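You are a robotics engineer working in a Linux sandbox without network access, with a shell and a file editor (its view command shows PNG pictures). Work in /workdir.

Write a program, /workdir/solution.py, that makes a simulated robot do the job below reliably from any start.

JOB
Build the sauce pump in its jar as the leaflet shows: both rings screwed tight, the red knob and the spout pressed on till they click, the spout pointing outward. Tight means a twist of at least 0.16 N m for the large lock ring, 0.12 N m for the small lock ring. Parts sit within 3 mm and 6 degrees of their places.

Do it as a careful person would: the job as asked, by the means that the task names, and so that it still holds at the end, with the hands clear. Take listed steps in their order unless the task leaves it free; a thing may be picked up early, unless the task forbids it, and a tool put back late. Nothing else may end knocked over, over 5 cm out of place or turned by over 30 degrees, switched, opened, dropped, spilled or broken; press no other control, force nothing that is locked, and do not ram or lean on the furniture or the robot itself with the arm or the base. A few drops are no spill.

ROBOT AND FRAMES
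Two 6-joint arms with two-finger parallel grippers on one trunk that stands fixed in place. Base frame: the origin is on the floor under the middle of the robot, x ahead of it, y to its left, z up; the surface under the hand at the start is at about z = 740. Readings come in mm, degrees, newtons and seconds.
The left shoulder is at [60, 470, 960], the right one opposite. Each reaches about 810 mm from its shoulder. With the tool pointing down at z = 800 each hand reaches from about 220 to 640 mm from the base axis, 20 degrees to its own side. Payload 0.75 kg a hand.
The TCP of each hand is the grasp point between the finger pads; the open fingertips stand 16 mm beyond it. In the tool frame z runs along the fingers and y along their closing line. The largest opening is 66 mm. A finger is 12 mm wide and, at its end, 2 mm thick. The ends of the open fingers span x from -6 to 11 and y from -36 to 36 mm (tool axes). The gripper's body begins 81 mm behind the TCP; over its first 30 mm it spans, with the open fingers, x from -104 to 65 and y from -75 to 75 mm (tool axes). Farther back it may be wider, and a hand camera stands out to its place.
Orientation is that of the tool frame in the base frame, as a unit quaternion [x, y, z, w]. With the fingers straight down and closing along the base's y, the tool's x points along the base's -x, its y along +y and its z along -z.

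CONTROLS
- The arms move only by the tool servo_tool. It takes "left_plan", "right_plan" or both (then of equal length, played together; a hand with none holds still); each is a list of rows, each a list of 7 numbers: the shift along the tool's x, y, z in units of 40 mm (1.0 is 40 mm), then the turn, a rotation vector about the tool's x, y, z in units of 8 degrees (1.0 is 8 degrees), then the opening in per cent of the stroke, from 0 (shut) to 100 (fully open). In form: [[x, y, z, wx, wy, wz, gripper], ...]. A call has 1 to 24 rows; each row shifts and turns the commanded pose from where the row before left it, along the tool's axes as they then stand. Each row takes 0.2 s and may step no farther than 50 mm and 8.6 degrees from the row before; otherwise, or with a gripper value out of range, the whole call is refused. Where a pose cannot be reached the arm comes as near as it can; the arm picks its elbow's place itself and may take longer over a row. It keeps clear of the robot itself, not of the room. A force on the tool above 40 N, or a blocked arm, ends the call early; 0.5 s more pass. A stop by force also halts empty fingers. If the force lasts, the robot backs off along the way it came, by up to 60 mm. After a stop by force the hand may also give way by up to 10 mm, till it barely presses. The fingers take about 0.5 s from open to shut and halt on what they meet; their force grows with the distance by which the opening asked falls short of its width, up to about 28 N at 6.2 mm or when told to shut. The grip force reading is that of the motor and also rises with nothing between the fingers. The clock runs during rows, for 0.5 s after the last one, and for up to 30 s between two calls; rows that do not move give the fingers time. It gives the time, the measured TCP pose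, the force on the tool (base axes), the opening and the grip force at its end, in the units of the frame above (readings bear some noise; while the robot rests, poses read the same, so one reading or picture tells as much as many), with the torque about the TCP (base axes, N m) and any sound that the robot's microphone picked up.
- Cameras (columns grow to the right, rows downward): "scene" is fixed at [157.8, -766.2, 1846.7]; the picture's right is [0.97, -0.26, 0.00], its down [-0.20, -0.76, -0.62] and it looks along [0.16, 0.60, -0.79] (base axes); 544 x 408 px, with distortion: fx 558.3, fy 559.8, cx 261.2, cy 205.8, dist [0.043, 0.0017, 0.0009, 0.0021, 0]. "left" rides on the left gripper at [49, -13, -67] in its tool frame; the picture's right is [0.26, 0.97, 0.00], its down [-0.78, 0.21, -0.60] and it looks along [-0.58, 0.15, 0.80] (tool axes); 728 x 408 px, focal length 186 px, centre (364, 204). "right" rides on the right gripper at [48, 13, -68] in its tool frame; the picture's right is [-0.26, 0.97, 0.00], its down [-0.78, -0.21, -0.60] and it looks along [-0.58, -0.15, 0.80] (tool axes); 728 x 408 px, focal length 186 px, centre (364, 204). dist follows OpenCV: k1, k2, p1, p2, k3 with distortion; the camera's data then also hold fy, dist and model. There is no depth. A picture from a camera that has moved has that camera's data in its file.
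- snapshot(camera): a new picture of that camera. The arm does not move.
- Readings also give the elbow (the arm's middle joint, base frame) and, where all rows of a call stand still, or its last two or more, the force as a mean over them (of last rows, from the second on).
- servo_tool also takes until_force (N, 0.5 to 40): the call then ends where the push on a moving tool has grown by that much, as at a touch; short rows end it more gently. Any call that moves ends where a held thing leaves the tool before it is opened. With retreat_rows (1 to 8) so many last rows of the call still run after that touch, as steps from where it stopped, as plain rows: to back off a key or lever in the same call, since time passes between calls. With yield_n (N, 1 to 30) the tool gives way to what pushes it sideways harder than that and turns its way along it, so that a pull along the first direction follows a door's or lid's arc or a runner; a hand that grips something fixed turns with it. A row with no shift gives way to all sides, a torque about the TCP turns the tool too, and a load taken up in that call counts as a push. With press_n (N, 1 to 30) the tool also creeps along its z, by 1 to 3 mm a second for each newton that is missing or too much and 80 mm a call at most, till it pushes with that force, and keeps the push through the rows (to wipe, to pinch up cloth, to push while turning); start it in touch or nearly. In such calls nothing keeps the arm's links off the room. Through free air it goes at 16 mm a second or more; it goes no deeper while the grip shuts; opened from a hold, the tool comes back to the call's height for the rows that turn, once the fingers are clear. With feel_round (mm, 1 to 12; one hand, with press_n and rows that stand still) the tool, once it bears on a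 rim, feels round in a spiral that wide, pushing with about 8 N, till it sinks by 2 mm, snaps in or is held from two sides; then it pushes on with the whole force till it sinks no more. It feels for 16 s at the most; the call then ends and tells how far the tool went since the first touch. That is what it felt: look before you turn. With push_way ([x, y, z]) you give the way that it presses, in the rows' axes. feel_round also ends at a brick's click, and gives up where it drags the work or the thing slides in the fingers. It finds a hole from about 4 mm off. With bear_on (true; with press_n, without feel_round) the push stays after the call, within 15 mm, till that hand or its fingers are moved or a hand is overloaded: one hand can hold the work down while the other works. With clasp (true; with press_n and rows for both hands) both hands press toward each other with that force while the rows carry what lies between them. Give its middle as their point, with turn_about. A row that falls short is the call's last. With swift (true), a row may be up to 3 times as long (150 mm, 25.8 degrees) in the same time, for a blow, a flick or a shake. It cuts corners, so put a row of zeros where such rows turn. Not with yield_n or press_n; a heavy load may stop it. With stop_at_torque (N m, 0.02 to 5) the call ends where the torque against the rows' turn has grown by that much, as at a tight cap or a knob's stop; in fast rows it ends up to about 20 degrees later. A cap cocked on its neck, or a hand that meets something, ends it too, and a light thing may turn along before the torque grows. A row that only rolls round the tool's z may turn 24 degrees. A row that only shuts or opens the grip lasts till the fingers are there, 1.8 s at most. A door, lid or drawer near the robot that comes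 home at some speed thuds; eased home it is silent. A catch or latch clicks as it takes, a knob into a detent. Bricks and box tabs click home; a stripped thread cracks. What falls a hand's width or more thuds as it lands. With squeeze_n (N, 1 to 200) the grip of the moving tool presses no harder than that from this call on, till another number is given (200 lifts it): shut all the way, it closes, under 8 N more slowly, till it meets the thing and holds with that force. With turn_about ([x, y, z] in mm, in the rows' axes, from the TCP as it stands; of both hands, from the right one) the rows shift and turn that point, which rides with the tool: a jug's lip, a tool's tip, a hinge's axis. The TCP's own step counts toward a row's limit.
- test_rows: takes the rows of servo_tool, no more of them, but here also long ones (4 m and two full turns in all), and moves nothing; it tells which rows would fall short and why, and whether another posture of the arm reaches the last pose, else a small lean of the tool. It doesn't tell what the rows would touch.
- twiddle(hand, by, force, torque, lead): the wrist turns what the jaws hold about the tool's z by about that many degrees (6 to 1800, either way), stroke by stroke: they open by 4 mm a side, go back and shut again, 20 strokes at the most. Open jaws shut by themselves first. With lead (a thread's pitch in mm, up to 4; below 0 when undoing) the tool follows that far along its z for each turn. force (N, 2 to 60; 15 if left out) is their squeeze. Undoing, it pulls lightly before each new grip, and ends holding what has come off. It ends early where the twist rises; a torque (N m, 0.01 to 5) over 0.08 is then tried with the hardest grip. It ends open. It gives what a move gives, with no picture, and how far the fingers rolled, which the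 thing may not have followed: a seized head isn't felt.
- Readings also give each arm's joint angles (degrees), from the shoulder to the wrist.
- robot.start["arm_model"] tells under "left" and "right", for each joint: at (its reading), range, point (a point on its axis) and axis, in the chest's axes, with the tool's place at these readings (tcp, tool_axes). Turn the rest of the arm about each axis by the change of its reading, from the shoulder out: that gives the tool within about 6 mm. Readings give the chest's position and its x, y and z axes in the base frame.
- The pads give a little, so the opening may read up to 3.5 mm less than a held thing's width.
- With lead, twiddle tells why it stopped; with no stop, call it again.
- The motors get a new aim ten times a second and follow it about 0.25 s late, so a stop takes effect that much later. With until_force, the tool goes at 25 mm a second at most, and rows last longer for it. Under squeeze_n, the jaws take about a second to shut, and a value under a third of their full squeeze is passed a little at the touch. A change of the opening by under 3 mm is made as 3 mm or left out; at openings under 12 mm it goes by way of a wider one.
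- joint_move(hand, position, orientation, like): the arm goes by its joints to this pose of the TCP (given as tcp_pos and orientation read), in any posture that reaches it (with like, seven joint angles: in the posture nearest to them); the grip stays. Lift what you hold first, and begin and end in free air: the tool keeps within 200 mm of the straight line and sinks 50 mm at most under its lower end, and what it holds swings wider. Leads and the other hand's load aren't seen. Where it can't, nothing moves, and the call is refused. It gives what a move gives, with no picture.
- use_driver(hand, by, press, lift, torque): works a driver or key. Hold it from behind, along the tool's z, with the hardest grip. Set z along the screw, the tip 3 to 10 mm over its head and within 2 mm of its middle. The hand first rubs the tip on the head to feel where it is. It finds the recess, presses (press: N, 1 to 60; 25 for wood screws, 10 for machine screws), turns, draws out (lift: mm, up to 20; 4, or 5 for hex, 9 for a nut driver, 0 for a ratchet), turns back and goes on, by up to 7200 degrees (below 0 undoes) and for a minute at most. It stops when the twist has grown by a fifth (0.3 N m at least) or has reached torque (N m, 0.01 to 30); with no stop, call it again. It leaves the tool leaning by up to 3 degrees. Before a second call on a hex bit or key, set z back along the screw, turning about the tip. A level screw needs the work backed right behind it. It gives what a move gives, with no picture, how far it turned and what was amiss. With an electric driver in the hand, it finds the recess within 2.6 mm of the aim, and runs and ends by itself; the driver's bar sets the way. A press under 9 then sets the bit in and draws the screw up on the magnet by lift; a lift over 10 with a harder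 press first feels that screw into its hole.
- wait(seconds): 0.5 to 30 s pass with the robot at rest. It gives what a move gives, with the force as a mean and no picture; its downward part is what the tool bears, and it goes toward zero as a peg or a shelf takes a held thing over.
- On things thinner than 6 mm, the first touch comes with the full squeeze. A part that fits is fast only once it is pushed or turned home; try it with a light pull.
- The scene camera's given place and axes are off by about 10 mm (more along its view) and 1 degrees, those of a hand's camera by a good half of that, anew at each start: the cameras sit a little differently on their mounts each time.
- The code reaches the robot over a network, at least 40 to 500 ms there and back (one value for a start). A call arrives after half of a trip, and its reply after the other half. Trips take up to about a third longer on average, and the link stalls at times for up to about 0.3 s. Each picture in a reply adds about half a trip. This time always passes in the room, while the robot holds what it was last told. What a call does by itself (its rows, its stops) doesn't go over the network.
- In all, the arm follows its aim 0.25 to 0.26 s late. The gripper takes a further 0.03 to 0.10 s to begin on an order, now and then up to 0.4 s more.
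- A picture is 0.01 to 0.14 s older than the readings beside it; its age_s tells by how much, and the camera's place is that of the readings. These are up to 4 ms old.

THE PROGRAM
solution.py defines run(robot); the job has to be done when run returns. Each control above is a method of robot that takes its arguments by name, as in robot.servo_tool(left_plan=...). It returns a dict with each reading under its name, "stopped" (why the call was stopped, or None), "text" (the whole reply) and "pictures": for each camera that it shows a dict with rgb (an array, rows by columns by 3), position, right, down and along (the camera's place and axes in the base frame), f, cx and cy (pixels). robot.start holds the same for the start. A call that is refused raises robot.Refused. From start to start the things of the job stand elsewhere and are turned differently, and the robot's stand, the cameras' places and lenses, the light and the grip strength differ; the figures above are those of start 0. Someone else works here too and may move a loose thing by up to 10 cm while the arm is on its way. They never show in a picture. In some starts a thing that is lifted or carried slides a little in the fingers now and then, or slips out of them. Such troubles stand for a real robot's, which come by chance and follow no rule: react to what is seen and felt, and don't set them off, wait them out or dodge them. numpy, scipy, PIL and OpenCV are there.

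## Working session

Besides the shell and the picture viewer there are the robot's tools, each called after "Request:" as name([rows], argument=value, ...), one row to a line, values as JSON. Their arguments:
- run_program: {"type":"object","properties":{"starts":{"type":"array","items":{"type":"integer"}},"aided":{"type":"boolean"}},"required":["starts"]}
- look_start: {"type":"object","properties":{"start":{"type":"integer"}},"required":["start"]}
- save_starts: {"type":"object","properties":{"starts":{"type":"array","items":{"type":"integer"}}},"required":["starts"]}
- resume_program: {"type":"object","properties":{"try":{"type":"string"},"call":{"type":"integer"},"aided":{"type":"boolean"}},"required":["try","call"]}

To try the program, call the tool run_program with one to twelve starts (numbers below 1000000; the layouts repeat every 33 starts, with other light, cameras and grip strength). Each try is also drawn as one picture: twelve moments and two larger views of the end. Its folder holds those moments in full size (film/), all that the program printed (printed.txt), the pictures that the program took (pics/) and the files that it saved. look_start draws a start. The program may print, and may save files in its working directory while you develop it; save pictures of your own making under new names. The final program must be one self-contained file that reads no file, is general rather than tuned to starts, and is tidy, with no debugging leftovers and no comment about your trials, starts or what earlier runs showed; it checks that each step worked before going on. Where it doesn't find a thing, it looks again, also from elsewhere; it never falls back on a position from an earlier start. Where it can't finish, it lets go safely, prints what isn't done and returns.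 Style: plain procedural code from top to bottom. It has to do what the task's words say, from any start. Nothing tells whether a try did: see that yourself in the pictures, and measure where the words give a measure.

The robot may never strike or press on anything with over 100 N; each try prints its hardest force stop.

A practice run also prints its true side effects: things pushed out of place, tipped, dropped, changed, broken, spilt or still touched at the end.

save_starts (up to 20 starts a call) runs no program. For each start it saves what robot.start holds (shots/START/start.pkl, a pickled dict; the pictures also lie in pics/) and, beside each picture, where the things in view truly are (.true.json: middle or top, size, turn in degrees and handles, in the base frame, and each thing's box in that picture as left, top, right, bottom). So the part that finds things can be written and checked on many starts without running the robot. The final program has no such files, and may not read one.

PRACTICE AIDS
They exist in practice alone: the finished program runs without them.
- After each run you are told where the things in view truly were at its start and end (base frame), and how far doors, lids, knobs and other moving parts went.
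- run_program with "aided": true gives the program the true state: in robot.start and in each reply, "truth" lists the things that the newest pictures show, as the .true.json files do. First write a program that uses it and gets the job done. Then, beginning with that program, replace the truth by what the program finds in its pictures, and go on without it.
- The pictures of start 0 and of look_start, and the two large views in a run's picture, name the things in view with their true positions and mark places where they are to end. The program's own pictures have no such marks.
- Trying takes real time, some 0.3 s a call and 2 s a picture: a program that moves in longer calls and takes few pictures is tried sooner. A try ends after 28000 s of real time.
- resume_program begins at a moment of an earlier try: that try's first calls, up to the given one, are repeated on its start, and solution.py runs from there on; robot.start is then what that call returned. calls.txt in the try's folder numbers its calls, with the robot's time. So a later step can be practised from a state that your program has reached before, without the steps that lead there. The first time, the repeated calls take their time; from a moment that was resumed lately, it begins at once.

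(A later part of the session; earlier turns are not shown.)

```bash
cd /workdir; cat src/a_kin.py src/a_shapes.py
```

```text
"""Builds the sauce pump in its jar, step by step as the leaflet shows.

Lengths are in mm. A pose is a 4 x 4 matrix in the base frame. "True" poses are
the readings corrected by the joint offsets that the hand cameras reveal.
"""
from functools import cache
from itertools import islice

import cv2
import numpy as np
from scipy import ndimage
from scipy.spatial import ConvexHull, cKDTree
from scipy.spatial.transform import Rotation

HANDS = ("left", "right")
UPPER_ARM, ELBOW_OFFSET, FOREARM, HAND = np.hypot(300, 60), np.arctan2(60, 300), 300.0, 200.0
JOINT_LOW = np.radians([-170, -100, 6, -170, 12, -170])
JOINT_HIGH = np.radians([170, 68, 172, 170, 123, 170])
STROKE = 66.0
UP = np.array([0.0, 0.0, 1.0])

state = {"table": 740.0}
arms = {hand: {} for hand in HANDS}
places = {}
built = []


# ---------------------------------------------------------------- geometry

def turn(axis, angle):
    i, j = [(1, 2), (2, 0), (0, 1)][axis]
    matrix = np.eye(3)
    matrix[i, i] = matrix[j, j] = np.cos(angle)
    matrix[j, i] = np.sin(angle)
    matrix[i, j] = -matrix[j, i]
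    return matrix


def make_pose(position, rotation=np.eye(3)):
    pose = np.eye(4)
    pose[:3, :3], pose[:3, 3] = rotation, position
    return pose


def upright(x, y, z, yaw=0.0):
    return make_pose([x, y, z], turn(2, yaw))


def inverse(pose):
    return make_pose(-pose[:3, :3].T @ pose[:3, 3], pose[:3, :3].T)


def shifted(pose, shift):
    return make_pose(pose[:3, 3] + shift, pose[:3, :3])


def small_pose(values):
    return make_pose(values[:3], cv2.Rodrigues(np.array(values[3:6], float))[0])


def nudge(frame, values):
    return frame @ small_pose(values) @ inverse(frame)


def apply(pose, points):
    return np.asarray(points) @ pose[:3, :3].T + pose[:3, 3]


def unit(vectors):
    return vectors / np.maximum(np.linalg.norm(vectors, axis=-1, keepdims=True), 1e-9)


def wrap(angle):
    return (angle + np.pi) % (2 * np.pi) - np.pi


def yaw_of(pose):
    return np.arctan2(pose[1, 0], pose[0, 0])


def tilt_of(pose):
    return np.degrees(np.arccos(np.clip(pose[2, 2], -1, 1)))


def pointing(heading, lean=0.0, roll=0.0):
    """Tool axes: fingers down, leaning toward heading (degrees), the camera behind them."""
    return turn(2, np.radians(heading)) @ turn(1, np.radians(180 - lean)) @ turn(2, np.radians(roll))


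def robust_fit(residuals, values, spread, scales, prior=None):
    """Gauss-Newton with Cauchy weights of the given scales and a Gaussian prior."""
    values, spread = np.array(values, float), np.asarray(spread, float)
    prior = values.copy() if prior is None else prior
    for scale in scales:
        miss = residuals(values)
        slopes = np.array([(residuals(values + step) - miss) / 1e-4 for step in np.diag(spread * 1e-4)]).T
        weights = 1 / (scale ** 2 + miss ** 2)
        normal = slopes.T @ (slopes * weights[:, None]) + np.eye(len(values))
        values -= spread * np.linalg.solve(normal, slopes.T @ (miss * weights) + (values - prior) / spread)
    return values, spread * np.sqrt(np.diag(np.linalg.inv(normal)))


# ---------------------------------------------------------------- the arms

def forward(hand, joints):
    forearm = turn(2, joints[0]) @ turn(1, joints[1] + joints[2])
    rotation = forearm @ turn(2, joints[3]) @ turn(1, joints[4]) @ turn(2, joints[5])
    return make_pose(elbow_of(hand, joints) + FOREARM * forearm[:, 2] + HAND * rotation[:, 2], rotation)


def elbow_of(hand, joints):
    slope = joints[1] + ELBOW_OFFSET
    way = [np.sin(slope) * np.cos(joints[0]), np.sin(slope) * np.sin(joints[0]), np.cos(slope)]
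    return arms[hand]["shoulder"] + UPPER_ARM * np.array(way)


def joints_for(hand, pose):
    wrist = pose[:3, 3] - HAND * pose[:3, 2] - arms[hand]["shoulder"]
    span = min(np.linalg.norm(wrist), UPPER_ARM + FOREARM)
    waist = np.arctan2(wrist[1], wrist[0])
    rise = np.arccos(np.clip((UPPER_ARM ** 2 + span ** 2 - FOREARM ** 2) / (2 * UPPER_ARM * span), -1, 1))
    bend = np.arccos(np.clip((span ** 2 - UPPER_ARM ** 2 - FOREARM ** 2) / (2 * UPPER_ARM * FOREARM), -1, 1))
    shoulder = np.arctan2(np.hypot(*wrist[:2]), wrist[2]) - rise - ELBOW_OFFSET
    elbow = bend + ELBOW_OFFSET
    rest = (turn(2, waist) @ turn(1, shoulder + elbow)).T @ pose[:3, :3]
    return np.array([waist, shoulder, elbow, np.arctan2(rest[1, 2], rest[0, 2]),
                     np.arccos(np.clip(rest[2, 2], -1, 1)), np.arctan2(rest[2, 1], -rest[2, 0])])


def readings_for(hand, pose):
    """The joint readings at which the hand truly has this pose."""
    return joints_for(hand, shifted(pose, -arms[hand]["base"])) - arms[hand]["offsets"]


def reach_margin(hand, pose):
    """Degrees to the nearest joint limit or to the stretched elbow; below 0 out of reach."""
    joints = readings_for(hand, pose)
    stretch = joints[2] + min(arms[hand]["offsets"][2], 0) - ELBOW_OFFSET - np.radians(11)
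    return np.degrees(min(stretch, (joints - JOINT_LOW).min(), (JOINT_HIGH - joints).min()))


def read_pose(reply, hand):
    return make_pose(reply[hand + "_tcp_pos"], Rotation.from_quat(reply[hand + "_orientation"]).as_matrix())


def true_pose(hand, joints=None):
    joints = arms[hand]["joints"] if joints is None else joints
    return shifted(forward(hand, joints + arms[hand]["offsets"]), arms[hand]["base"])


def camera_pose(picture):
    axes = np.column_stack([picture["right"], picture["down"], picture["along"]])
    return make_pose(picture["position"], Rotation.from_matrix(axes).as_matrix())


# ---------------------------------------------------------------- shapes

def outline(half_x, half_y, corner, z, x=0.0):
    """A closed rectangle with round corners, lying level."""
    angles = (np.arange(33) + 0.5) * np.pi / 16
    way = np.column_stack([np.cos(angles), np.sin(angles)])
    flat = np.sign(way) * [half_x - corner, half_y - corner] + corner * 1.003 * way + [x, 0]
    return np.column_stack([flat, np.full(33, float(z))])


def circle(radius, z, x=0.0):
    return outline(radius, radius, radius, z, x)


def solid(low, high):
    """The convex body between two rings of corners, with its planes: the sides first, then both ends."""
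    if np.allclose(low[0], low[-1]):
        low, high = low[:-1], high[:-1]
    normals = np.cross(np.roll(low, -1, 0) - low + np.roll(high, -1, 0) - high, high - low)
    ends = [np.cross(ring[len(ring) // 4] - ring[0], ring[len(ring) // 2] - ring[0]) for ring in (low, high)]
    normals, through = unit(np.vstack([normals, *ends])), np.vstack([low, low[0], high[0]])
    normals *= np.sign(((through - (low + high).mean(0) / 2) * normals).sum(1))[:, None]
    return {"rings": (low, high), "planes": np.column_stack([normals, -(normals * through).sum(1)])}


def slab(half_x, half_y, corner, low, high, x=0.0):
    return solid(outline(half_x, half_y, corner, low, x), outline(half_x, half_y, corner, high, x))


def post(radius, low, high, x=0.0):
    return slab(radius, radius, radius, low, high, x)


def pipe(radius, start, end):
    axes = Rotation.align_vectors(np.subtract(end, start), UP)[0].as_matrix()
    return solid(*(circle(radius, 0) @ axes.T + point for point in (start, end)))


def block(x, y, z):
    return solid(*(np.array([[x[i], y[j], height] for i, j in ((0, 0), (1, 0), (1, 1), (0, 1))], float) for height in z))


def rims(*solids):
    return [np.vstack([ring, ring[:1]]) for piece in solids for ring in piece["rings"]]


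def make_shape(solids, lines=(), sides=None, clear=(), **more):
    """solids hide what is behind them, clear ones only stand in the way; lines and sides show as edges."""
    bulk = [*solids, *clear]
    corners = np.vstack([ring for piece in bulk for ring in piece["rings"]])
    return {"solids": solids, "lines": list(lines), "sides": solids if sides is None else sides, "bulk": bulk,
            "corners": corners, "middle": (corners.min(0) + corners.max(0)) / 2, "channels": np.float32([1, 1, 0.6]), **more}


def turned_shape(steps, hole=None, **more):
    """A round part from its steps, each (radius, low, high), and the hole in its top."""
    solids = [post(*step) for step in steps]
    return make_shape(solids, rims(*solids) + ([circle(hole, steps[-1][2])] if hole else []), **more)


def ball_shape(radius):
    return make_shape([post(0.85 * radius, 0, 2 * radius)], sides=[], mirror=radius, channels=np.float32([0, 2, 1]))


LARGE_TUBE, SMALL_TUBE, TUBE_TOP = -30.0, 36.3, 132.0
SPOUT_BEND = [(0, 0, 33), (0, 0, 48), (3.5, 0, 56.5), (12, 0, 60), (47, 0, 60), (56, 0, 56.5), (68.5, 0, 40)]

SHAPES = {
    "jar": make_shape([slab(80, 55, 19, 0, 10.2)], rims(slab(80, 55, 19, 0, 10.2)) + [outline(69.4, 44.4, 12, 112)],
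                      clear=[slab(70, 45, 12, 0, 112)]),
    "body": make_shape([slab(52, 21, 11, 0, 14), post(18, 14, TUBE_TOP, LARGE_TUBE), post(11.5, 14, TUBE_TOP, SMALL_TUBE)],
                       [outline(52, 21, 11, 14), circle(18, TUBE_TOP, LARGE_TUBE), circle(14.8, TUBE_TOP, LARGE_TUBE),
                        circle(11.5, TUBE_TOP, SMALL_TUBE), circle(8.9, TUBE_TOP, SMALL_TUBE)], []),
    "large ball": ball_shape(9.5),
    "small ball": ball_shape(7),
    "spring": turned_shape([(13.7, 0, 45)]),
    "rod": make_shape([post(14.7, 0, 10), post(5, 10, 113.5)], rims(post(14.7, 0, 10)) + [circle(3.7, 115)]),
    "lid": make_shape([slab(72, 47, 13.5, 5, 9), slab(57, 25, 12, 9, 22, -1)],
                      rims(slab(72, 47, 13.5, 5, 9)) + [outline(57, 25, 12, 22, -1), circle(18.8, 22, LARGE_TUBE),
                                                        circle(12.2, 22, SMALL_TUBE)], [], clear=[slab(66, 41, 10, 0, 5)]),
    "bush": turned_shape([(14, 0, 7.3), (17.5, 7.3, 10.7), (8.6, 10.7, 22.7)], 5.5),
    "large ring": turned_shape([(23.5, 0, 28)], 10.1),
    "small ring": turned_shape([(16.7, 0, 15)], 12.2),
    "first collar": turned_shape([(12, 0, 10.3)], 5.3),
    "second collar": turned_shape([(12, 0, 10.3)], 5.3),
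    "spout": make_shape([post(7.5, 0, 16), post(11.5, 16, 31)] + [pipe(6, *ends) for ends in zip(SPOUT_BEND, SPOUT_BEND[1:])],
                        rims(post(11.5, 16, 31)) + [circle(7.5, 0)]),
    "knob": make_shape([post(19.8, 0, 16.5), solid(circle(19.8, 16.5), circle(9, 21.5))], rims(post(19.8, 0, 16.5)),
                       [post(19.8, 0, 16.5)]),
    "drying block": make_shape([slab(80, 25, 6, 0, 20)], rims(slab(80, 25, 6, 0, 20)), []),
}
ROUND = [name for name in SHAPES if name not in ("jar", "body", "lid", "spout", "drying block")]

# Sections of a finger from its tip back: z, then x from back to front, then y from the inner face out.
FINGER = [(15, -1.2, 8.1, 0, 1.5), (-25, -15.6, 16.4, 3.9, 19.3), (-42, -22, 21, 5.6, 29), (-60, -28, 21, 7.3, 29),
          (-81, -28, 20, 7.3, 29)]
FINGER_EDGES = [(-24.44, 6.37, -50), (-1.13, 0, 14.71), (8.05, 0.17, 15.13), (8.05, 1.38, 15.13), (16.26, 19.19, -25)]
PAD = np.array([2.0, 0, 11])
# The bulky parts of a hand: its camera, its body and its wrist.
PALM = [block((28, 66), (-34, 34), (-81, -56)), block((-104, 65), (-75, 75), (-150, -81)), block((-45, 45), (-45, 45), (-240, -150))]
```

```bash
cd /workdir; cat src/b_cam.py src/c_calib.py
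```

```text
# ---------------------------------------------------------------- pictures

def place_view(view):
    view["tool"] = true_pose(view["hand"], view["joints"])
    view["pose"] = view["tool"] @ arms[view["hand"]]["mount"]
    return view


def pixel_rays(view, pixels):
    flat = (np.asarray(pixels, float) - view["centre"]) / view["f"]
    return unit(np.concatenate([flat, np.ones_like(flat[..., :1])], -1))


def project(view, points):
    local = (points - view["pose"][:3, 3]) @ view["pose"][:3, :3]
    return local[..., :2] / np.maximum(local[..., 2:], 1e-3) * view["f"] + view["centre"]


def sample(image, pixels):
    pixels = pixels.astype(np.float32)
    return cv2.remap(image, pixels[..., 0], pixels[..., 1], cv2.INTER_LINEAR, borderMode=cv2.BORDER_REPLICATE)


def tones(view):
    """The picture as log brightness, green over red and green over blue."""
    if "tones" not in view:
        red, green, blue = np.log(cv2.GaussianBlur(view["rgb"].astype(np.float32), (0, 0), 0.6) + 25).transpose(2, 0, 1)
        view["tones"] = np.dstack([0.3 * red + 0.5 * green + 0.2 * blue, green - red, green - blue])
    return view["tones"]


@cache
def finger_solids(width):
    solids = []
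    for side in (1, -1):
        rings = [np.array([[x, side * (width / 2 + y), z] for x, y in
                           ((back, inner), (front, inner), (front, outer), (back, outer))])
                 for z, back, front, inner, outer in FINGER]
        solids += [solid(low, high) for low, high in zip(rings[1:], rings)]
    return solids


def mask_of(view, things):
    """1 where the picture shows something else than the things, each given as (pose, solids)."""
    mask = np.ones(view["rgb"].shape[:2], np.uint8)
    for pose, solids in things:
        for piece in solids:
            corners = apply(pose, np.vstack(piece["rings"]))
            corners = project(view, corners[(corners - view["pose"][:3, 3]) @ view["pose"][:3, 2] > 1])
            if len(corners):
                cv2.fillConvexPoly(mask, cv2.convexHull(np.clip(corners, -9000, 9000).round().astype(np.int32)), 0)
    return cv2.erode(mask, np.ones((7, 7)))


def finger_mask(view):
    if "clear" not in view:
        view["clear"] = mask_of(view, [(view["tool"], finger_solids(view["width"]))])
    return view["clear"]


# ---------------------------------------------------------------- fitting shapes to edges

def hidden(points, eye, solids, margin):
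    """Which points have one of the convex solids, grown by the margin, between them and the eye."""
    result = np.zeros(len(points), bool)
    for piece in solids:
        normals, offsets = piece["planes"][:, :3], piece["planes"][:, 3] - margin
        here, there = points @ normals.T + offsets, normals @ eye + offsets
        share = here / np.where(here == there, 1e-9, here - there)
        result |= np.where(here > there, share, 0).max(1).clip(0) < np.where(here <= there, share, 1).min(1).clip(None, 1)
    return result


def along(line, spacing):
    """Evenly spaced points of a polyline, with its direction at each."""
    lengths = np.r_[0, np.cumsum(np.linalg.norm(np.diff(line, axis=0), axis=1))]
    count = int(np.clip(lengths[-1] / spacing, 2, 70))
    places = (np.arange(count) + 0.5) / count * lengths[-1]
    before, after = (np.array([np.interp(places + step, lengths, axis) for axis in line.T]).T for step in (-0.5, 0.5))
    return np.hstack([(before + after) / 2, unit(after - before)])


def visible_edges(shape, pose, view, names):
    """Points and directions of the shape's edges that the view can show, in the shape's frame."""
    eye = apply(inverse(pose), view["pose"][:3, 3])
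    spacing = max(1.5, 3 * np.linalg.norm(eye - shape["middle"]) / view["f"])
    lines = list(shape["lines"])
    for piece in shape["sides"]:
        low, high = piece["rings"]
        facing = piece["planes"][:-2] @ np.r_[eye, 1] > 0
        lines += [np.array([low[k], high[k]]) for k in np.flatnonzero(facing != np.roll(facing, 1))]
    if "mirror" in shape:
        axis = unit(unit(eye - shape["middle"]) + pose[2, :3])
        lines.append(shape["middle"] + shape["mirror"] * (0.6 * axis + Rotation.align_vectors(axis, UP)[0].apply(circle(0.8, 0))))
    edges = np.vstack([along(line, spacing) for line in lines])
    if "mirror" not in shape:
        edges = edges[~hidden(edges[:, :3], eye, shape["solids"], -0.25)]
    for name, (place, solids) in {"fingers": (view["tool"], finger_solids(view["width"])), **view["things"]}.items():
        if name not in names:
            local = inverse(place)
            edges = edges[~hidden(apply(local @ pose, edges[:, :3]), apply(local, view["pose"][:3, 3]), solids, 0.7)]
    pixels = project(view, apply(pose, edges[:, :3]))
    return edges[((pixels > 3) & (pixels < np.array(view["rgb"].shape[1::-1]) - 4)).all(1)]


def edge_profiles(shape, pose, view, names, reach, frame):
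    """For each edge point: how its picture moves with the pose, and the contrast across the edge."""
    edges = visible_edges(shape, pose, view, names)
    points = edges[:, :3]
    pixels = project(view, apply(pose, points))
    way = unit(project(view, apply(pose, points + 0.1 * edges[:, 3:])) - pixels)
    across = way[:, ::-1] * [1, -1]
    slopes = [((project(view, apply(pose @ nudge(frame, step), points)) - pixels) * across).sum(1) / 1e-4
              for step in np.eye(6) * 1e-4]
    steps = np.arange(-2 * reach - 1, 2 * reach + 2) / 2
    if len(points) == 0:
        return np.zeros((0, 6)), np.zeros((0, len(steps) - 2))
    places = pixels[:, None] + across[:, None] * steps[:, None]
    values = sum(sample(tones(view), places + shift * way[:, None]) for shift in (-1, 0, 1)) / 3
    return np.array(slopes).T, np.linalg.norm((values[:, 2:] - values[:, :-2]) * shape["channels"], axis=2)


def fit_edges(shape, poses, views, spread, names, search=20, frame=np.eye(4)):
    """Moves the shape of the named things, posed for each view, onto the edges in the pictures.

    spread is how far it may be off, along and about the frame's axes. Returns the
    correction, the share of edge points that were found, and their number.
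    """
    spread, moved = np.asarray(spread, float) + 1e-6, np.zeros(6)
    random = np.random.default_rng(0)
    for stage, reach in enumerate((search, 5, 4) if search else (5, 4)):
        found = [edge_profiles(shape, pose @ nudge(frame, moved), view, names, reach, frame)
                 for pose, view in zip(poses, views)]
        slopes, contrast = np.vstack([f[0] for f in found]) * spread, np.vstack([f[1] for f in found])
        if len(slopes) < 8:
            return np.eye(4), 0.0, 0
        strength = contrast ** 2 / (contrast ** 2 + 0.07 ** 2)
        rows, offsets, guess = np.arange(len(slopes)), np.arange(-2 * reach, 2 * reach + 1) / 2, np.zeros(6)
        if search and stage == 0:
            some = rows[:: 1 + len(rows) // 400]
            crowd = np.zeros((1, 6))
            for width, blur in ((1, reach / 4), (0.4, reach / 6), (0.15, reach / 12), (0.05, 1)):
                smooth = ndimage.gaussian_filter1d(strength, blur) - ndimage.gaussian_filter1d(strength, 4 * blur + 4)
                smooth[:, [0, -1]] = 0
                crowd = np.vstack([crowd, np.resize(crowd, (900, 6)) + width * random.normal(size=(900, 6))])
                columns = np.clip(2 * (crowd @ slopes[some].T + reach) + 0.5, 0, 4 * reach).astype(int)
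                crowd = crowd[np.argsort(0.002 * (crowd ** 2).sum(1) - smooth[some, columns].mean(1))[:20]]
            guess = crowd[0]
        for scale in (1.5, 1.0, 0.7, 0.7):
            weighted = np.sqrt(contrast) * np.exp(-0.5 * ((offsets - (slopes @ guess)[:, None]) / (1.5 * scale)) ** 2)
            weighted[:, 1:-1] *= (contrast[:, 1:-1] >= contrast[:, 2:]) & (contrast[:, 1:-1] > contrast[:, :-2])
            best = weighted[:, 1:-1].argmax(1) + 1
            before, peak, after = (contrast[rows, best + k] for k in (-1, 0, 1))
            target = offsets[best] + np.clip(0.25 * (after - before) / np.maximum(2 * peak - before - after, 1e-6), -0.3, 0.3)
            support = strength[rows, best] / (1 + ((target - slopes @ guess) / scale) ** 2) ** 2
            weights = support * 0.5
            guess = np.linalg.solve(slopes.T @ (slopes * weights[:, None]) + np.eye(6), slopes.T @ (weights * target) - moved / spread)
        moved += guess * spread
    return nudge(frame, moved), support.mean(), len(support)


# ---------------------------------------------------------------- calibration

def find_mount(hand, views):
    """Finds where the camera sits on the hand from the outline of the fingers."""
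    line = np.array(FINGER_EDGES) + [0, views[0]["width"] / 2, 0]
    lines = [piece * [1, side, 1] for side in (1, -1) for piece in (line[:2], line[1:3], line[3:])]
    shape = {**make_shape(finger_solids(views[0]["width"]), lines, []), "solids": []}
    tries = [(start, *fit_edges(shape, [view["tool"] @ start for view in views], views, [4, 4, 4] + [0.007] * 3, ["fingers"], 40))
             for start in map(make_pose, [np.zeros(3), *(6 * np.eye(3)), *(-6 * np.eye(3))])]
    start, correction, share, _ = max(tries, key=lambda found: found[2])
    arms[hand]["mount"] = inverse(start @ correction) @ arms[hand]["mount"]
    return share


def find_features(view, pitch):
    """SIFT features of the picture as a camera would see it that looks ahead and down by the pitch."""
    size, focal = 900, 290.0
    axes = (turn(1, np.radians(90 + pitch)) @ turn(2, -np.pi / 2)).T @ view["pose"][:3, :3]
    flat = (np.dstack(np.meshgrid(np.arange(size), np.arange(size))) - size / 2) / focal
    rays = np.dstack([flat, np.ones((size, size))]) @ axes
    pixels = (rays[..., :2] / np.maximum(rays[..., 2:], 1e-3) * view["f"] + view["centre"]).astype(np.float32)
    grey = cv2.remap(cv2.cvtColor(view["rgb"], cv2.COLOR_RGB2GRAY), pixels, None, cv2.INTER_CUBIC)
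    mask = cv2.erode(cv2.remap(finger_mask(view), pixels, None, cv2.INTER_NEAREST), np.ones((11, 11)))
    sift = cv2.SIFT_create(900, contrastThreshold=0.025)
    points = {point.pt: cv2.KeyPoint(*point.pt, point.size, 0, point.response, point.octave) for point in sift.detect(grey, mask)}
    points, words = sift.compute(grey, [point for point in points.values() if point.size > 2.2])
    if words is None:
        return np.zeros((0, 3)), np.zeros((0, 128), np.float32)
    flat = (np.array([point.pt for point in points]) - 0.25 - size / 2) / focal
    return unit(np.column_stack([flat, np.ones(len(flat))]) @ axes), np.sqrt(words / words.sum(1, keepdims=True).clip(1))


def plane_miss(first, second, baseline):
    """How far two rays are from meeting, as an angle."""
    across_first, across_second = np.cross(baseline, first), np.cross(baseline, second)
    size = np.sqrt((across_first ** 2).sum(-1) + (across_second ** 2).sum(-1))
    return (across_first * second).sum(-1) / np.maximum(size, 1e-9)


def match_features(views, features):
    pairs = []
    for i in range(len(views)):
        for j in range(i):
            (rays_i, words_i), (rays_j, words_j) = features[i], features[j]
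            pose_i, pose_j = views[i]["pose"], views[j]["pose"]
            if min(len(rays_i), len(rays_j)) < 10 or not 30 < np.linalg.norm(pose_i[:3, 3] - pose_j[:3, 3]) < 450:
                continue
            likeness = words_i @ words_j.T
            rows, best = np.arange(len(rays_i)), likeness.argmax(1)
            top, mutual = likeness[rows, best], likeness.argmax(0)[best] == rows
            likeness[rows, best] = 0
            miss = plane_miss(rays_i @ pose_i[:3, :3].T, rays_j[best] @ pose_j[:3, :3].T, pose_j[:3, 3] - pose_i[:3, 3])
            good = np.flatnonzero(mutual & (1 - top < 0.5 * (1 - likeness.max(1))) & (top > 0.92) & (abs(miss) < 0.2))
            pairs += [(i, j, *rays_i[k], *rays_j[best[k]]) for k in good[:: 1 + len(good) // 80]]
    return np.array(pairs).reshape(-1, 8)


def calibrate(views):
    """Finds the joint offsets with which the rays of matched features meet; returns how many do."""
    for hand in HANDS:
        find_mount(hand, [place_view(view) for view in views if view["hand"] == hand][:6])
    mounts = [arms[hand]["mount"] for hand in HANDS]
    pairs = np.vstack([match_features(views, [find_features(place_view(view), pitch) for view in views]) for pitch in (30, 90)])
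    first, second = pairs[:, 0].astype(int), pairs[:, 1].astype(int)

    def misses(values):
        for hand, mount, own in zip(HANDS, mounts, values.reshape(2, -1)):
            arms[hand].update(offsets=own[:6], mount=mount @ small_pose(own[6:12]), base=own[12:])
        poses = np.array([place_view(view)["pose"] for view in views])
        return plane_miss(np.einsum("nij,nj->ni", poses[first, :3, :3], pairs[:, 2:5]),
                          np.einsum("nij,nj->ni", poses[second, :3, :3], pairs[:, 5:8]),
                          poses[second, :3, 3] - poses[first, :3, 3])

    spread = np.tile(np.r_[np.radians([1, 0.2, 0.2, 2.5, 2.5, 2.5]), [0.3] * 3, np.radians([0.15] * 3), [1.5] * 3], 2)
    values, _ = robust_fit(misses, np.zeros(30), spread / 8, np.r_[np.geomspace(0.06, 0.002, 14), [0.002] * 4])
    state["calibration"] = values, misses(values)
    return (abs(misses(values)) < 0.003).sum()
```

```bash
cd /workdir; cat src/d_move.py src/e_plan.py
```

```text
# ---------------------------------------------------------------- moving

# Friction holds each joint back by about this much, whichever way it turns.
PLAY = np.radians([0.1, 0.68, 0.34, 0.14, 0.15, 0.14])
# The joints sag by this much more for each 100 mm that the wrist is farther out.
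SAG = np.radians([0, -0.3, 0.26, 0, -0.15, 0])
STIFFNESS = np.array([72e3, 255e3, 280e3, 48e3, 75e3, 20e3])


def start_arms(robot):
    state["robot"] = robot
    for hand in HANDS:
        pose = read_pose(robot.start, hand)
        mount = inverse(pose) @ camera_pose(robot.start["pictures"][hand])
        shoulder = np.add(robot.start["arm_model"][hand]["point"][1], robot.start["chest position"])
        arms[hand].update({"shoulder": shoulder, "base": np.zeros(3), "offsets": np.zeros(6), "mount": mount,
                           "given mount": mount, "command": pose, "opening": STROKE, "way": np.zeros(6),
                           "lag": np.radians([0, -0.4, 0, 0, 0, 0]), "load": None, "grip": None})
    take_readings(robot.start)
    state["view"] = view_of("left", robot.start["pictures"]["left"])


def take_readings(reply):
    for hand in HANDS:
        arm = arms[hand]
        arm["joints"] = joints_for(hand, read_pose(reply, hand))
        arm["width"] = reply[hand + "_grip_width"]
        arm["force"] = np.array(reply[hand + "_wrist_force"])
        if arm["load"]:
            places[arm["load"]] = true_pose(hand) @ arm["grip"]
    state["reply"] = reply
    return reply


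def forget_command(hand):
    """After a stop, or a call that steers by itself, the command lies at the measured pose."""
    arms[hand]["command"] = forward(hand, arms[hand]["joints"])


def rows_through(hand, poses):
    rows, last = [], arms[hand]["command"]
    for pose in poses:
        step = inverse(last) @ pose
        spin = Rotation.from_matrix(step[:3, :3]).as_rotvec()
        widest = 23 if abs(step[:3, 3]).max() < 1e-6 and abs(spin[:2]).max() < 1e-6 else 8.3
        count = int(max(np.linalg.norm(step[:3, 3]) / 48, np.degrees(np.linalg.norm(spin)) / widest)) + 1
        for k in range(count):
            shift = Rotation.from_rotvec(-spin * k / count).apply(step[:3, 3] / count)
            rows.append([*(shift / 40).round(8).tolist(), *(np.degrees(spin) / 8 / count).round(8).tolist(),
                         float(100 * arms[hand]["opening"] / STROKE)])
        last = pose
    return rows


def send(commands, **options):
    """Plays commanded poses, {hand: [pose, ...]}; returns why the robot stopped, or None."""
    rows = {hand: rows_through(hand, poses) for hand, poses in commands.items()}
    length = max(map(len, rows.values()))
    for own in rows.values():
        own += [[0.0] * 6 + own[-1][6:]] * (length - len(own))
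    for first in range(0, length, 24):
        plans = {hand + "_plan": own[first:first + 24] for hand, own in rows.items()}
        reply = take_readings(state["robot"].servo_tool(**plans, **options))
        if reply["stopped"] or "out of reach" in reply["text"]:
            for hand in commands:
                forget_command(hand)
            return reply["stopped"] or "out of reach"
    for hand, poses in commands.items():
        arms[hand]["command"] = poses[-1]
    return None


def joints_along(hand, start, goal, stride):
    """Joint readings on the straight way from one true pose to another; the wrist rolls within its range."""
    first, last = readings_for(hand, start), readings_for(hand, goal)
    swing = np.degrees(np.arccos(np.clip(start[:3, 2] @ goal[:3, 2], -1, 1)))
    twist = np.degrees(abs(wrap(last[0] - first[0]) - last[5] + first[5]))
    count = int(max(np.linalg.norm(goal[:3, 3] - start[:3, 3]) / stride, np.hypot(swing, twist) / 7.5)) + 1
    path = []
    for share in np.arange(1, count + 1) / count:
        blend = start + share * (goal - start)
        joints = readings_for(hand, make_pose(blend[:3, 3], np.outer(unit(blend[:3, 2]), UP)))
        joints[5] = first[5] + share * (last[5] - first[5])
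        path.append(joints)
    return path


def commands_along(hand, goals, stride, force):
    """Commanded poses that lead each joint by its sag, its friction and its share of the force to be exerted."""
    arm, commands = arms[hand], []
    before, start = arm["joints"], true_pose(hand)
    for goal in goals:
        for joints in joints_along(hand, start, goal, stride):
            moving = abs(joints - before) > np.radians([0.03, 0.04, 0.05, 0.1, 0.1, 0.2])
            arm["way"] = np.where(moving, np.sign(joints - before), arm["way"])
            before = np.where(moving, joints, before)
            work = np.array([apply(forward(hand, joints + step), PAD) @ force for step in [np.zeros(6), *(1e-4 * np.eye(6))]])
            strain = (work[1:] - work[0]) / 1e-4 / STIFFNESS
            arm["way"] = np.where((abs(strain) > PLAY / 2) & ~(moving & any(force[:2])), np.sign(strain), arm["way"])
            out = UPPER_ARM * np.sin(joints[1] + ELBOW_OFFSET) + FOREARM * np.sin(joints[1] + joints[2])
            led = joints + arm["lag"] + SAG * (out - 450) / 100 + arm["way"] * PLAY + strain
            led[2] = max(led[2], ELBOW_OFFSET + 0.12)
            commands.append(forward(hand, led))
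        start = goal
    return commands


def move_both(goals, stride=40.0, force=None, **options):
    """Moves the hands through true poses, {hand: [pose, ...]}, in touch with a force or in free air, where it learns their sag."""
    commands = {hand: commands_along(hand, poses, stride, 0 * UP if force is None else force) for hand, poses in goals.items()}
    stopped = send({hand: poses + poses[-1:] for hand, poses in commands.items()}, **options)
    if force is None and not stopped:
        for hand, poses in goals.items():
            miss = np.clip(readings_for(hand, poses[-1]) - arms[hand]["joints"], -0.02, 0.02)
            arms[hand]["lag"] = np.clip(arms[hand]["lag"] + 0.7 * miss, -0.035, 0.035)
    return stopped


def move(hand, *goals, **options):
    return move_both({hand: goals}, **options)


def aim_at(hand, goal, tip):
    """The goal or, where the tool already stands almost so, its present pose moved to bring the tip there."""
    pose = true_pose(hand)
    if Rotation.from_matrix(pose[:3, :3].T @ goal[:3, :3]).magnitude() > np.radians(0.8):
        return goal
    return shifted(pose, apply(goal, tip) - apply(pose, tip))


def settle(hand, goal, tip=PAD, within=0.7, heights=()):
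    """Comes down by way of the heights over the goal, till a point of the tool rests where the goal has it."""
    for height in (*heights, 0):
        move(hand, aim_at(hand, shifted(goal, height * UP), tip), stride=12)
    for _ in range(4):
        miss = apply(goal, tip) - apply(true_pose(hand), tip)
        if np.hypot(*miss[:2]) < within and abs(miss[2]) < 1.6 or move(hand, aim_at(hand, goal, tip), stride=12):
            break
    log('      settled', _, apply(true_pose(hand), tip) - apply(goal, tip))  #dev


def set_opening(hand, opening, rows=1, **options):
    arms[hand]["opening"] = float(np.clip(opening, 0, STROKE))
    send({hand: [arms[hand]["command"]] * rows}, **options)
    return arms[hand]["width"]


def roll(hand, angle, step, **options):
    """Rolls the hand about its own axis, by so many degrees a row."""
    angles = np.linspace(0, np.radians(angle), int(np.ceil(abs(angle) / step)) + 1)[1:]
    return send({hand: [arms[hand]["command"] @ upright(0, 0, 0, part) for part in angles]}, **options)


def view_of(hand, picture):
    rotation = camera_pose(picture)[:3, :3] @ arms[hand]["given mount"][:3, :3].T
    joints = joints_for(hand, make_pose(state["reply"][hand + "_tcp_pos"], rotation))
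    return place_view({"hand": hand, "rgb": np.asarray(picture["rgb"]), "f": picture["f"], "joints": joints,
                       "centre": np.array([picture["cx"], picture["cy"]]) - 0.5, "width": arms[hand]["width"],
                       "things": {name: (pose, SHAPES[name]["solids"]) for name, pose in places.items()}})


def look(hand):
    return view_of(hand, state["robot"].snapshot(camera=hand)["pictures"][hand])


# Hand poses of a look round: x, y to the hand's own side, height, heading toward the middle, lean, roll.
FIRST_SURVEY = [(300, 110, 230, 0, 0, 0), (380, 110, 210, 10, 35, 0), (450, 150, 200, 70, 10, 0), (450, 230, 200, -10, 20, 0),
                (440, 330, 230, 50, 30, 0), (490, 440, 200, 10, 25, 0), (330, 430, 210, -20, 10, 0),
                (290, 290, 220, 20, 30, 0), (380, 220, 240, -60, 10, 0)]
SECOND_SURVEY = [(330, 120, 195, 40, 10, 100), (510, 90, 200, 40, 35, 120), (550, 250, 200, 25, 25, 120),
                 (540, 400, 200, 10, 15, 120), (380, 400, 195, 0, 0, 100), (300, 260, 195, 20, 0, 60)]


def survey(stations):
    """Both hands pass the stations on their own sides, half a round apart, and take pictures."""
    views = []
    for k in range(len(stations)):
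        goals = {}
        for hand, side, ahead in (("left", 1, len(stations) // 2), ("right", -1, 0)):
            x, y, height, heading, lean, spin = stations[(k + ahead) % len(stations)]
            goals[hand] = [make_pose([x, side * y, state["table"] + height], pointing(-side * heading, lean, side * spin))]
        move_both(goals)
        views += [look(hand) for hand in HANDS]
    return views
# ---------------------------------------------------------------- keeping clear

@cache
def skin(name):
    """Points all over a part."""
    points = []
    for piece in SHAPES[name]["bulk"]:
        low, high = piece["rings"]
        rings = [low + share * (high - low) for share in np.linspace(0, 1, int(np.linalg.norm(high - low, axis=1).max() / 14) + 2)]
        rings += [high.mean(0) + share * (high - high.mean(0)) for share in (0.25, 0.6)]
        points += [along(np.vstack([ring, ring[:1]]), 5)[:, :3] for ring in rings]
    return np.vstack(points)


def obstacles(*without):
    held = [arms[hand]["load"] for hand in HANDS]
    return np.vstack([state["clutter"], *(apply(pose, skin(name)) for name, pose in places.items()
                                          if name not in without and name not in held)])


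def depth_in(points, solids):
    """About how deep each point lies in the convex solids; below 0 outside."""
    return np.max([-(points @ piece["planes"][:, :3].T + piece["planes"][:, 3]).max(-1) for piece in solids], 0)


def gap(points, solids):
    """About how far the nearest of the points is from the convex solids."""
    corners = np.vstack([ring for piece in solids for ring in piece["rings"]])
    points = points[((points > corners.min(0) - 40) & (points < corners.max(0) + 40)).all(1)]
    return -depth_in(points, solids).max(initial=-40)


def room(hand, pose, width, points):
    """The gap between the points and the hand at this pose; its bulky parts count as nearer than they are."""
    local = apply(inverse(pose), points[(abs(points - pose[:3, 3]) < 270).all(1)])
    floor = apply(pose, np.vstack([piece["rings"][1] for piece in PALM]))[:, 2].min() - state["table"]
    wrist, elbow = pose[:3, 3] - HAND * pose[:3, 2], elbow_of(hand, joints_for(hand, pose))
    high = points[points[:, 2] > min(wrist[2], elbow[2]) - 90] - wrist
    share = np.clip(high @ (elbow - wrist) / FOREARM ** 2, 0, 1)
    forearm = np.linalg.norm(high - share[:, None] * (elbow - wrist), axis=1).min(initial=100) - 45
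    return min(gap(local, finger_solids(round(width))), min(gap(local, PALM), floor + 4, forearm) - 7)


def pose_cost(hand, pose, rise, width, points):
    """How awkward it is to come down to this pose from above; endless where it cannot be done."""
    margin = min(reach_margin(hand, shifted(pose, height * UP)) for height in (0, rise))
    if margin < 1.5:
        return np.inf
    free = min(room(hand, shifted(pose, height * UP), width, points) for height in (0, 30))
    return np.inf if free < 1 else 20 / (margin + 2) + 20 / (free + 1) + (readings_for(hand, pose)[5] / 2.5) ** 2


def raised(hand, pose, height):
    """The pose lifted to the height, drawn in and straightened as far as the arm needs it."""
    pose = shifted(pose, max(height - pose[2, 3], 0) * UP)
    inward = unit((arms[hand]["shoulder"] - pose[:3, 3]) * [1, 1, 0])
    lean = Rotation.align_vectors(-UP, pose[:3, 2])[0].as_rotvec()
    for pull in range(0, 300, 15):
        for share in (0, 0.35, 0.7, 1):
            trial = make_pose(pose[:3, 3] + pull * inward, Rotation.from_rotvec(share * lean).as_matrix() @ pose[:3, :3])
            if reach_margin(hand, trial) > 1.4:
                return trial
    return pose


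def route_room(hand, poses, points):
    """The least gap of the hand and its load on the way through the poses; near both ends less will do."""
    arm = arms[hand]
    path = [true_pose(hand, joints) for start, goal in zip(poses, poses[1:]) for joints in joints_along(hand, start, goal, 25)]
    least = 40
    for pose in path:
        free = room(hand, pose, arm["width"], points)
        if arm["load"]:
            load, shape = pose @ arm["grip"], SHAPES[arm["load"]]
            free = min(free, gap(apply(inverse(load), points), shape["bulk"]), apply(load, shape["corners"])[:, 2].min() - state["table"])
        from_end = min(np.linalg.norm(pose[:3, 3] - end[:3, 3]) for end in (poses[0], poses[-1]))
        least = min(least, free + max(0, 22 - from_end / 3), 40 if reach_margin(hand, pose) > -1 else -20)
    return least


def home_pose(hand):
    return make_pose([300, arms[hand]["shoulder"][1] * 0.85, state["table"] + 260], pointing(0))


def route(hand, goal):
    """The lowest way to the goal that passes well over everything."""
    start, points = true_pose(hand), obstacles()
    low = min(start[2, 3], goal[2, 3])
    ways = [[raised(hand, start, low + rise), raised(hand, goal, low + rise)] for rise in (0, 40, 80, 130, 180, 240, 300)]
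    ways = [[]] + ways + [[first, raised(hand, home_pose(hand), first[2, 3]), last] for first, last in ways]
    best = (-np.inf, [])
    for way in ways:
        best = max(best, (route_room(hand, [start, *way, goal], points), way), key=lambda found: found[0])
        if best[0] > 20:
            break
    if best[0] < 2:
        raise RuntimeError("no clear way for the %s hand" % hand)
    return [pose for pose in best[1] if min(abs(pose - end).max() for end in (start, goal)) > 0.01] + [goal]


def go(hand, goal):
    stopped = move(hand, *route(hand, goal), stride=25.0 if arms[hand]["load"] else 40.0)
    if stopped and stopped != "out of reach":
        raise RuntimeError("the %s hand was stopped: %s" % (hand, stopped))


def make_way(hand):
    """Takes the other hand to its own side."""
    other = HANDS[hand == "left"]
    if abs(true_pose(other)[1, 3]) < 330:
        go(other, home_pose(other))


# ---------------------------------------------------------------- choosing grasps

# How each part is taken: at which points, its width there, the height of what lies under the fingertips,
# and the headings of the hand, all in the part's own frame.
ANY, LEANS = range(0, 360, 15), (0, 12, 24, 33, 41, 48, -15, -30, -42)
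GRIPS = {
    "body": ([(LARGE_TUBE, 0, 118)], 36, 14, ANY),
    "large ball": ([(0, 0, 9)], 19, 0, ANY),
    "small ball": ([(0, 0, 7.5)], 14, 0, ANY),
    "spring": ([(0, 0, 34)], 27, 0, ANY),
    "rod": ([(0, 0, 88)], 10, 10, ANY),
    "lid": ([(x, 0, 17.5) for x in (0, -15, 15)], 50, 9, (0, 180)),
    "bush": ([(0, 0, 18.5)], 17, 10.7, ANY),
    "large ring": ([(0, 0, 15)], 47, 0, ANY),
    "small ring": ([(0, 0, 9)], 33, 0, ANY),
    "first collar": ([(0, 0, 7.5)], 24, 0, ANY),
    "second collar": ([(0, 0, 7.5)], 24, 0, ANY),
    "spout": ([(0, 0, 24)], 23, 0, (90, 270, 75, 105, 255, 285)),
    "knob": ([(0, 0, 9.5)], 40, 0, ANY),
}
HOVER = 22.0


def grasp_at(point, rotation):
    return make_pose(point - rotation @ PAD, rotation)


def grasps(name, place):
    """Poses of the hand in the part's frame, each with the part's width there."""
    points, width, floor, headings = GRIPS[name]
    if name != "spout":
        return [(grasp_at([x, y, max(z, floor + 6.5 + 0.07 * abs(lean))], pointing(heading, lean)), width)
                for x, y, z in points for heading in headings for lean in LEANS]
    found = []
    for frame, across in ((make_pose(points[0]), width), (make_pose([28, 0, 60], turn(1, np.pi / 2)), 12)):
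        for rotation in [pointing(heading, lean) for heading in headings for lean in range(-140, 141, 8)]:
            grasp = frame @ grasp_at(0 * UP, rotation)
            sunk = state["table"] + 0.5 - apply(place @ grasp, np.vstack([f["rings"][1] for f in finger_solids(across + 12)]))[:, 2].min()
            if sunk < 3.5:
                found.append((shifted(grasp, max(sunk, 0) * place[2, :3]), across))
    return found


def turns_of(pose, angles=ANY):
    return [shifted(upright(0, 0, 0, angle) @ make_pose([0, 0, 0], pose[:3, :3]), pose[:3, 3]) for angle in np.radians(angles)]


def lean_of(tool):
    return 180 - tilt_of(tool)


def hover_rise(name, place, grasp):
    """How far over the grasp the fingertips are clear of the part."""
    return apply(place, SHAPES[name]["corners"])[:, 2].max() - apply(place @ grasp, PAD)[2] + HOVER + 6


def slant_cost(tool):
    return np.inf if abs(tool[2, 1]) > 0.3 else (lean_of(tool) / 32) ** 2 + 8 * abs(tool[2, 1])


def plan(name, place, goals, rise):
    """The least awkward way to take a part from its place and bring it down by the rise to one of the goals, or None."""
    around = obstacles(name)
    scene = np.vstack([around, apply(place, skin(name))])
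    known, best = {}, {"cost": np.inf}
    for grasp, width in sorted(grasps(name, place), key=lambda found: slant_cost(place @ found[0])):
        for hand in HANDS if lean_of(place @ grasp) < 55 and slant_cost(place @ grasp) < best["cost"] else []:
            taking = slant_cost(place @ grasp) + pose_cost(hand, place @ grasp, hover_rise(name, place, grasp), width + 12, scene)
            for goal in goals:
                key, tool = (hand, ((goal @ grasp).round(1) + 0.0).tobytes()), goal @ grasp
                if taking + slant_cost(tool) < best["cost"]:
                    if key not in known:
                        known[key] = slant_cost(tool) + pose_cost(hand, tool, rise + HOVER, width + 9, around)
                    if taking + known[key] < best["cost"]:
                        best = {"cost": taking + known[key], "hand": hand, "grasp": grasp, "width": width, "goal": goal}
    return best if "hand" in best else None
```

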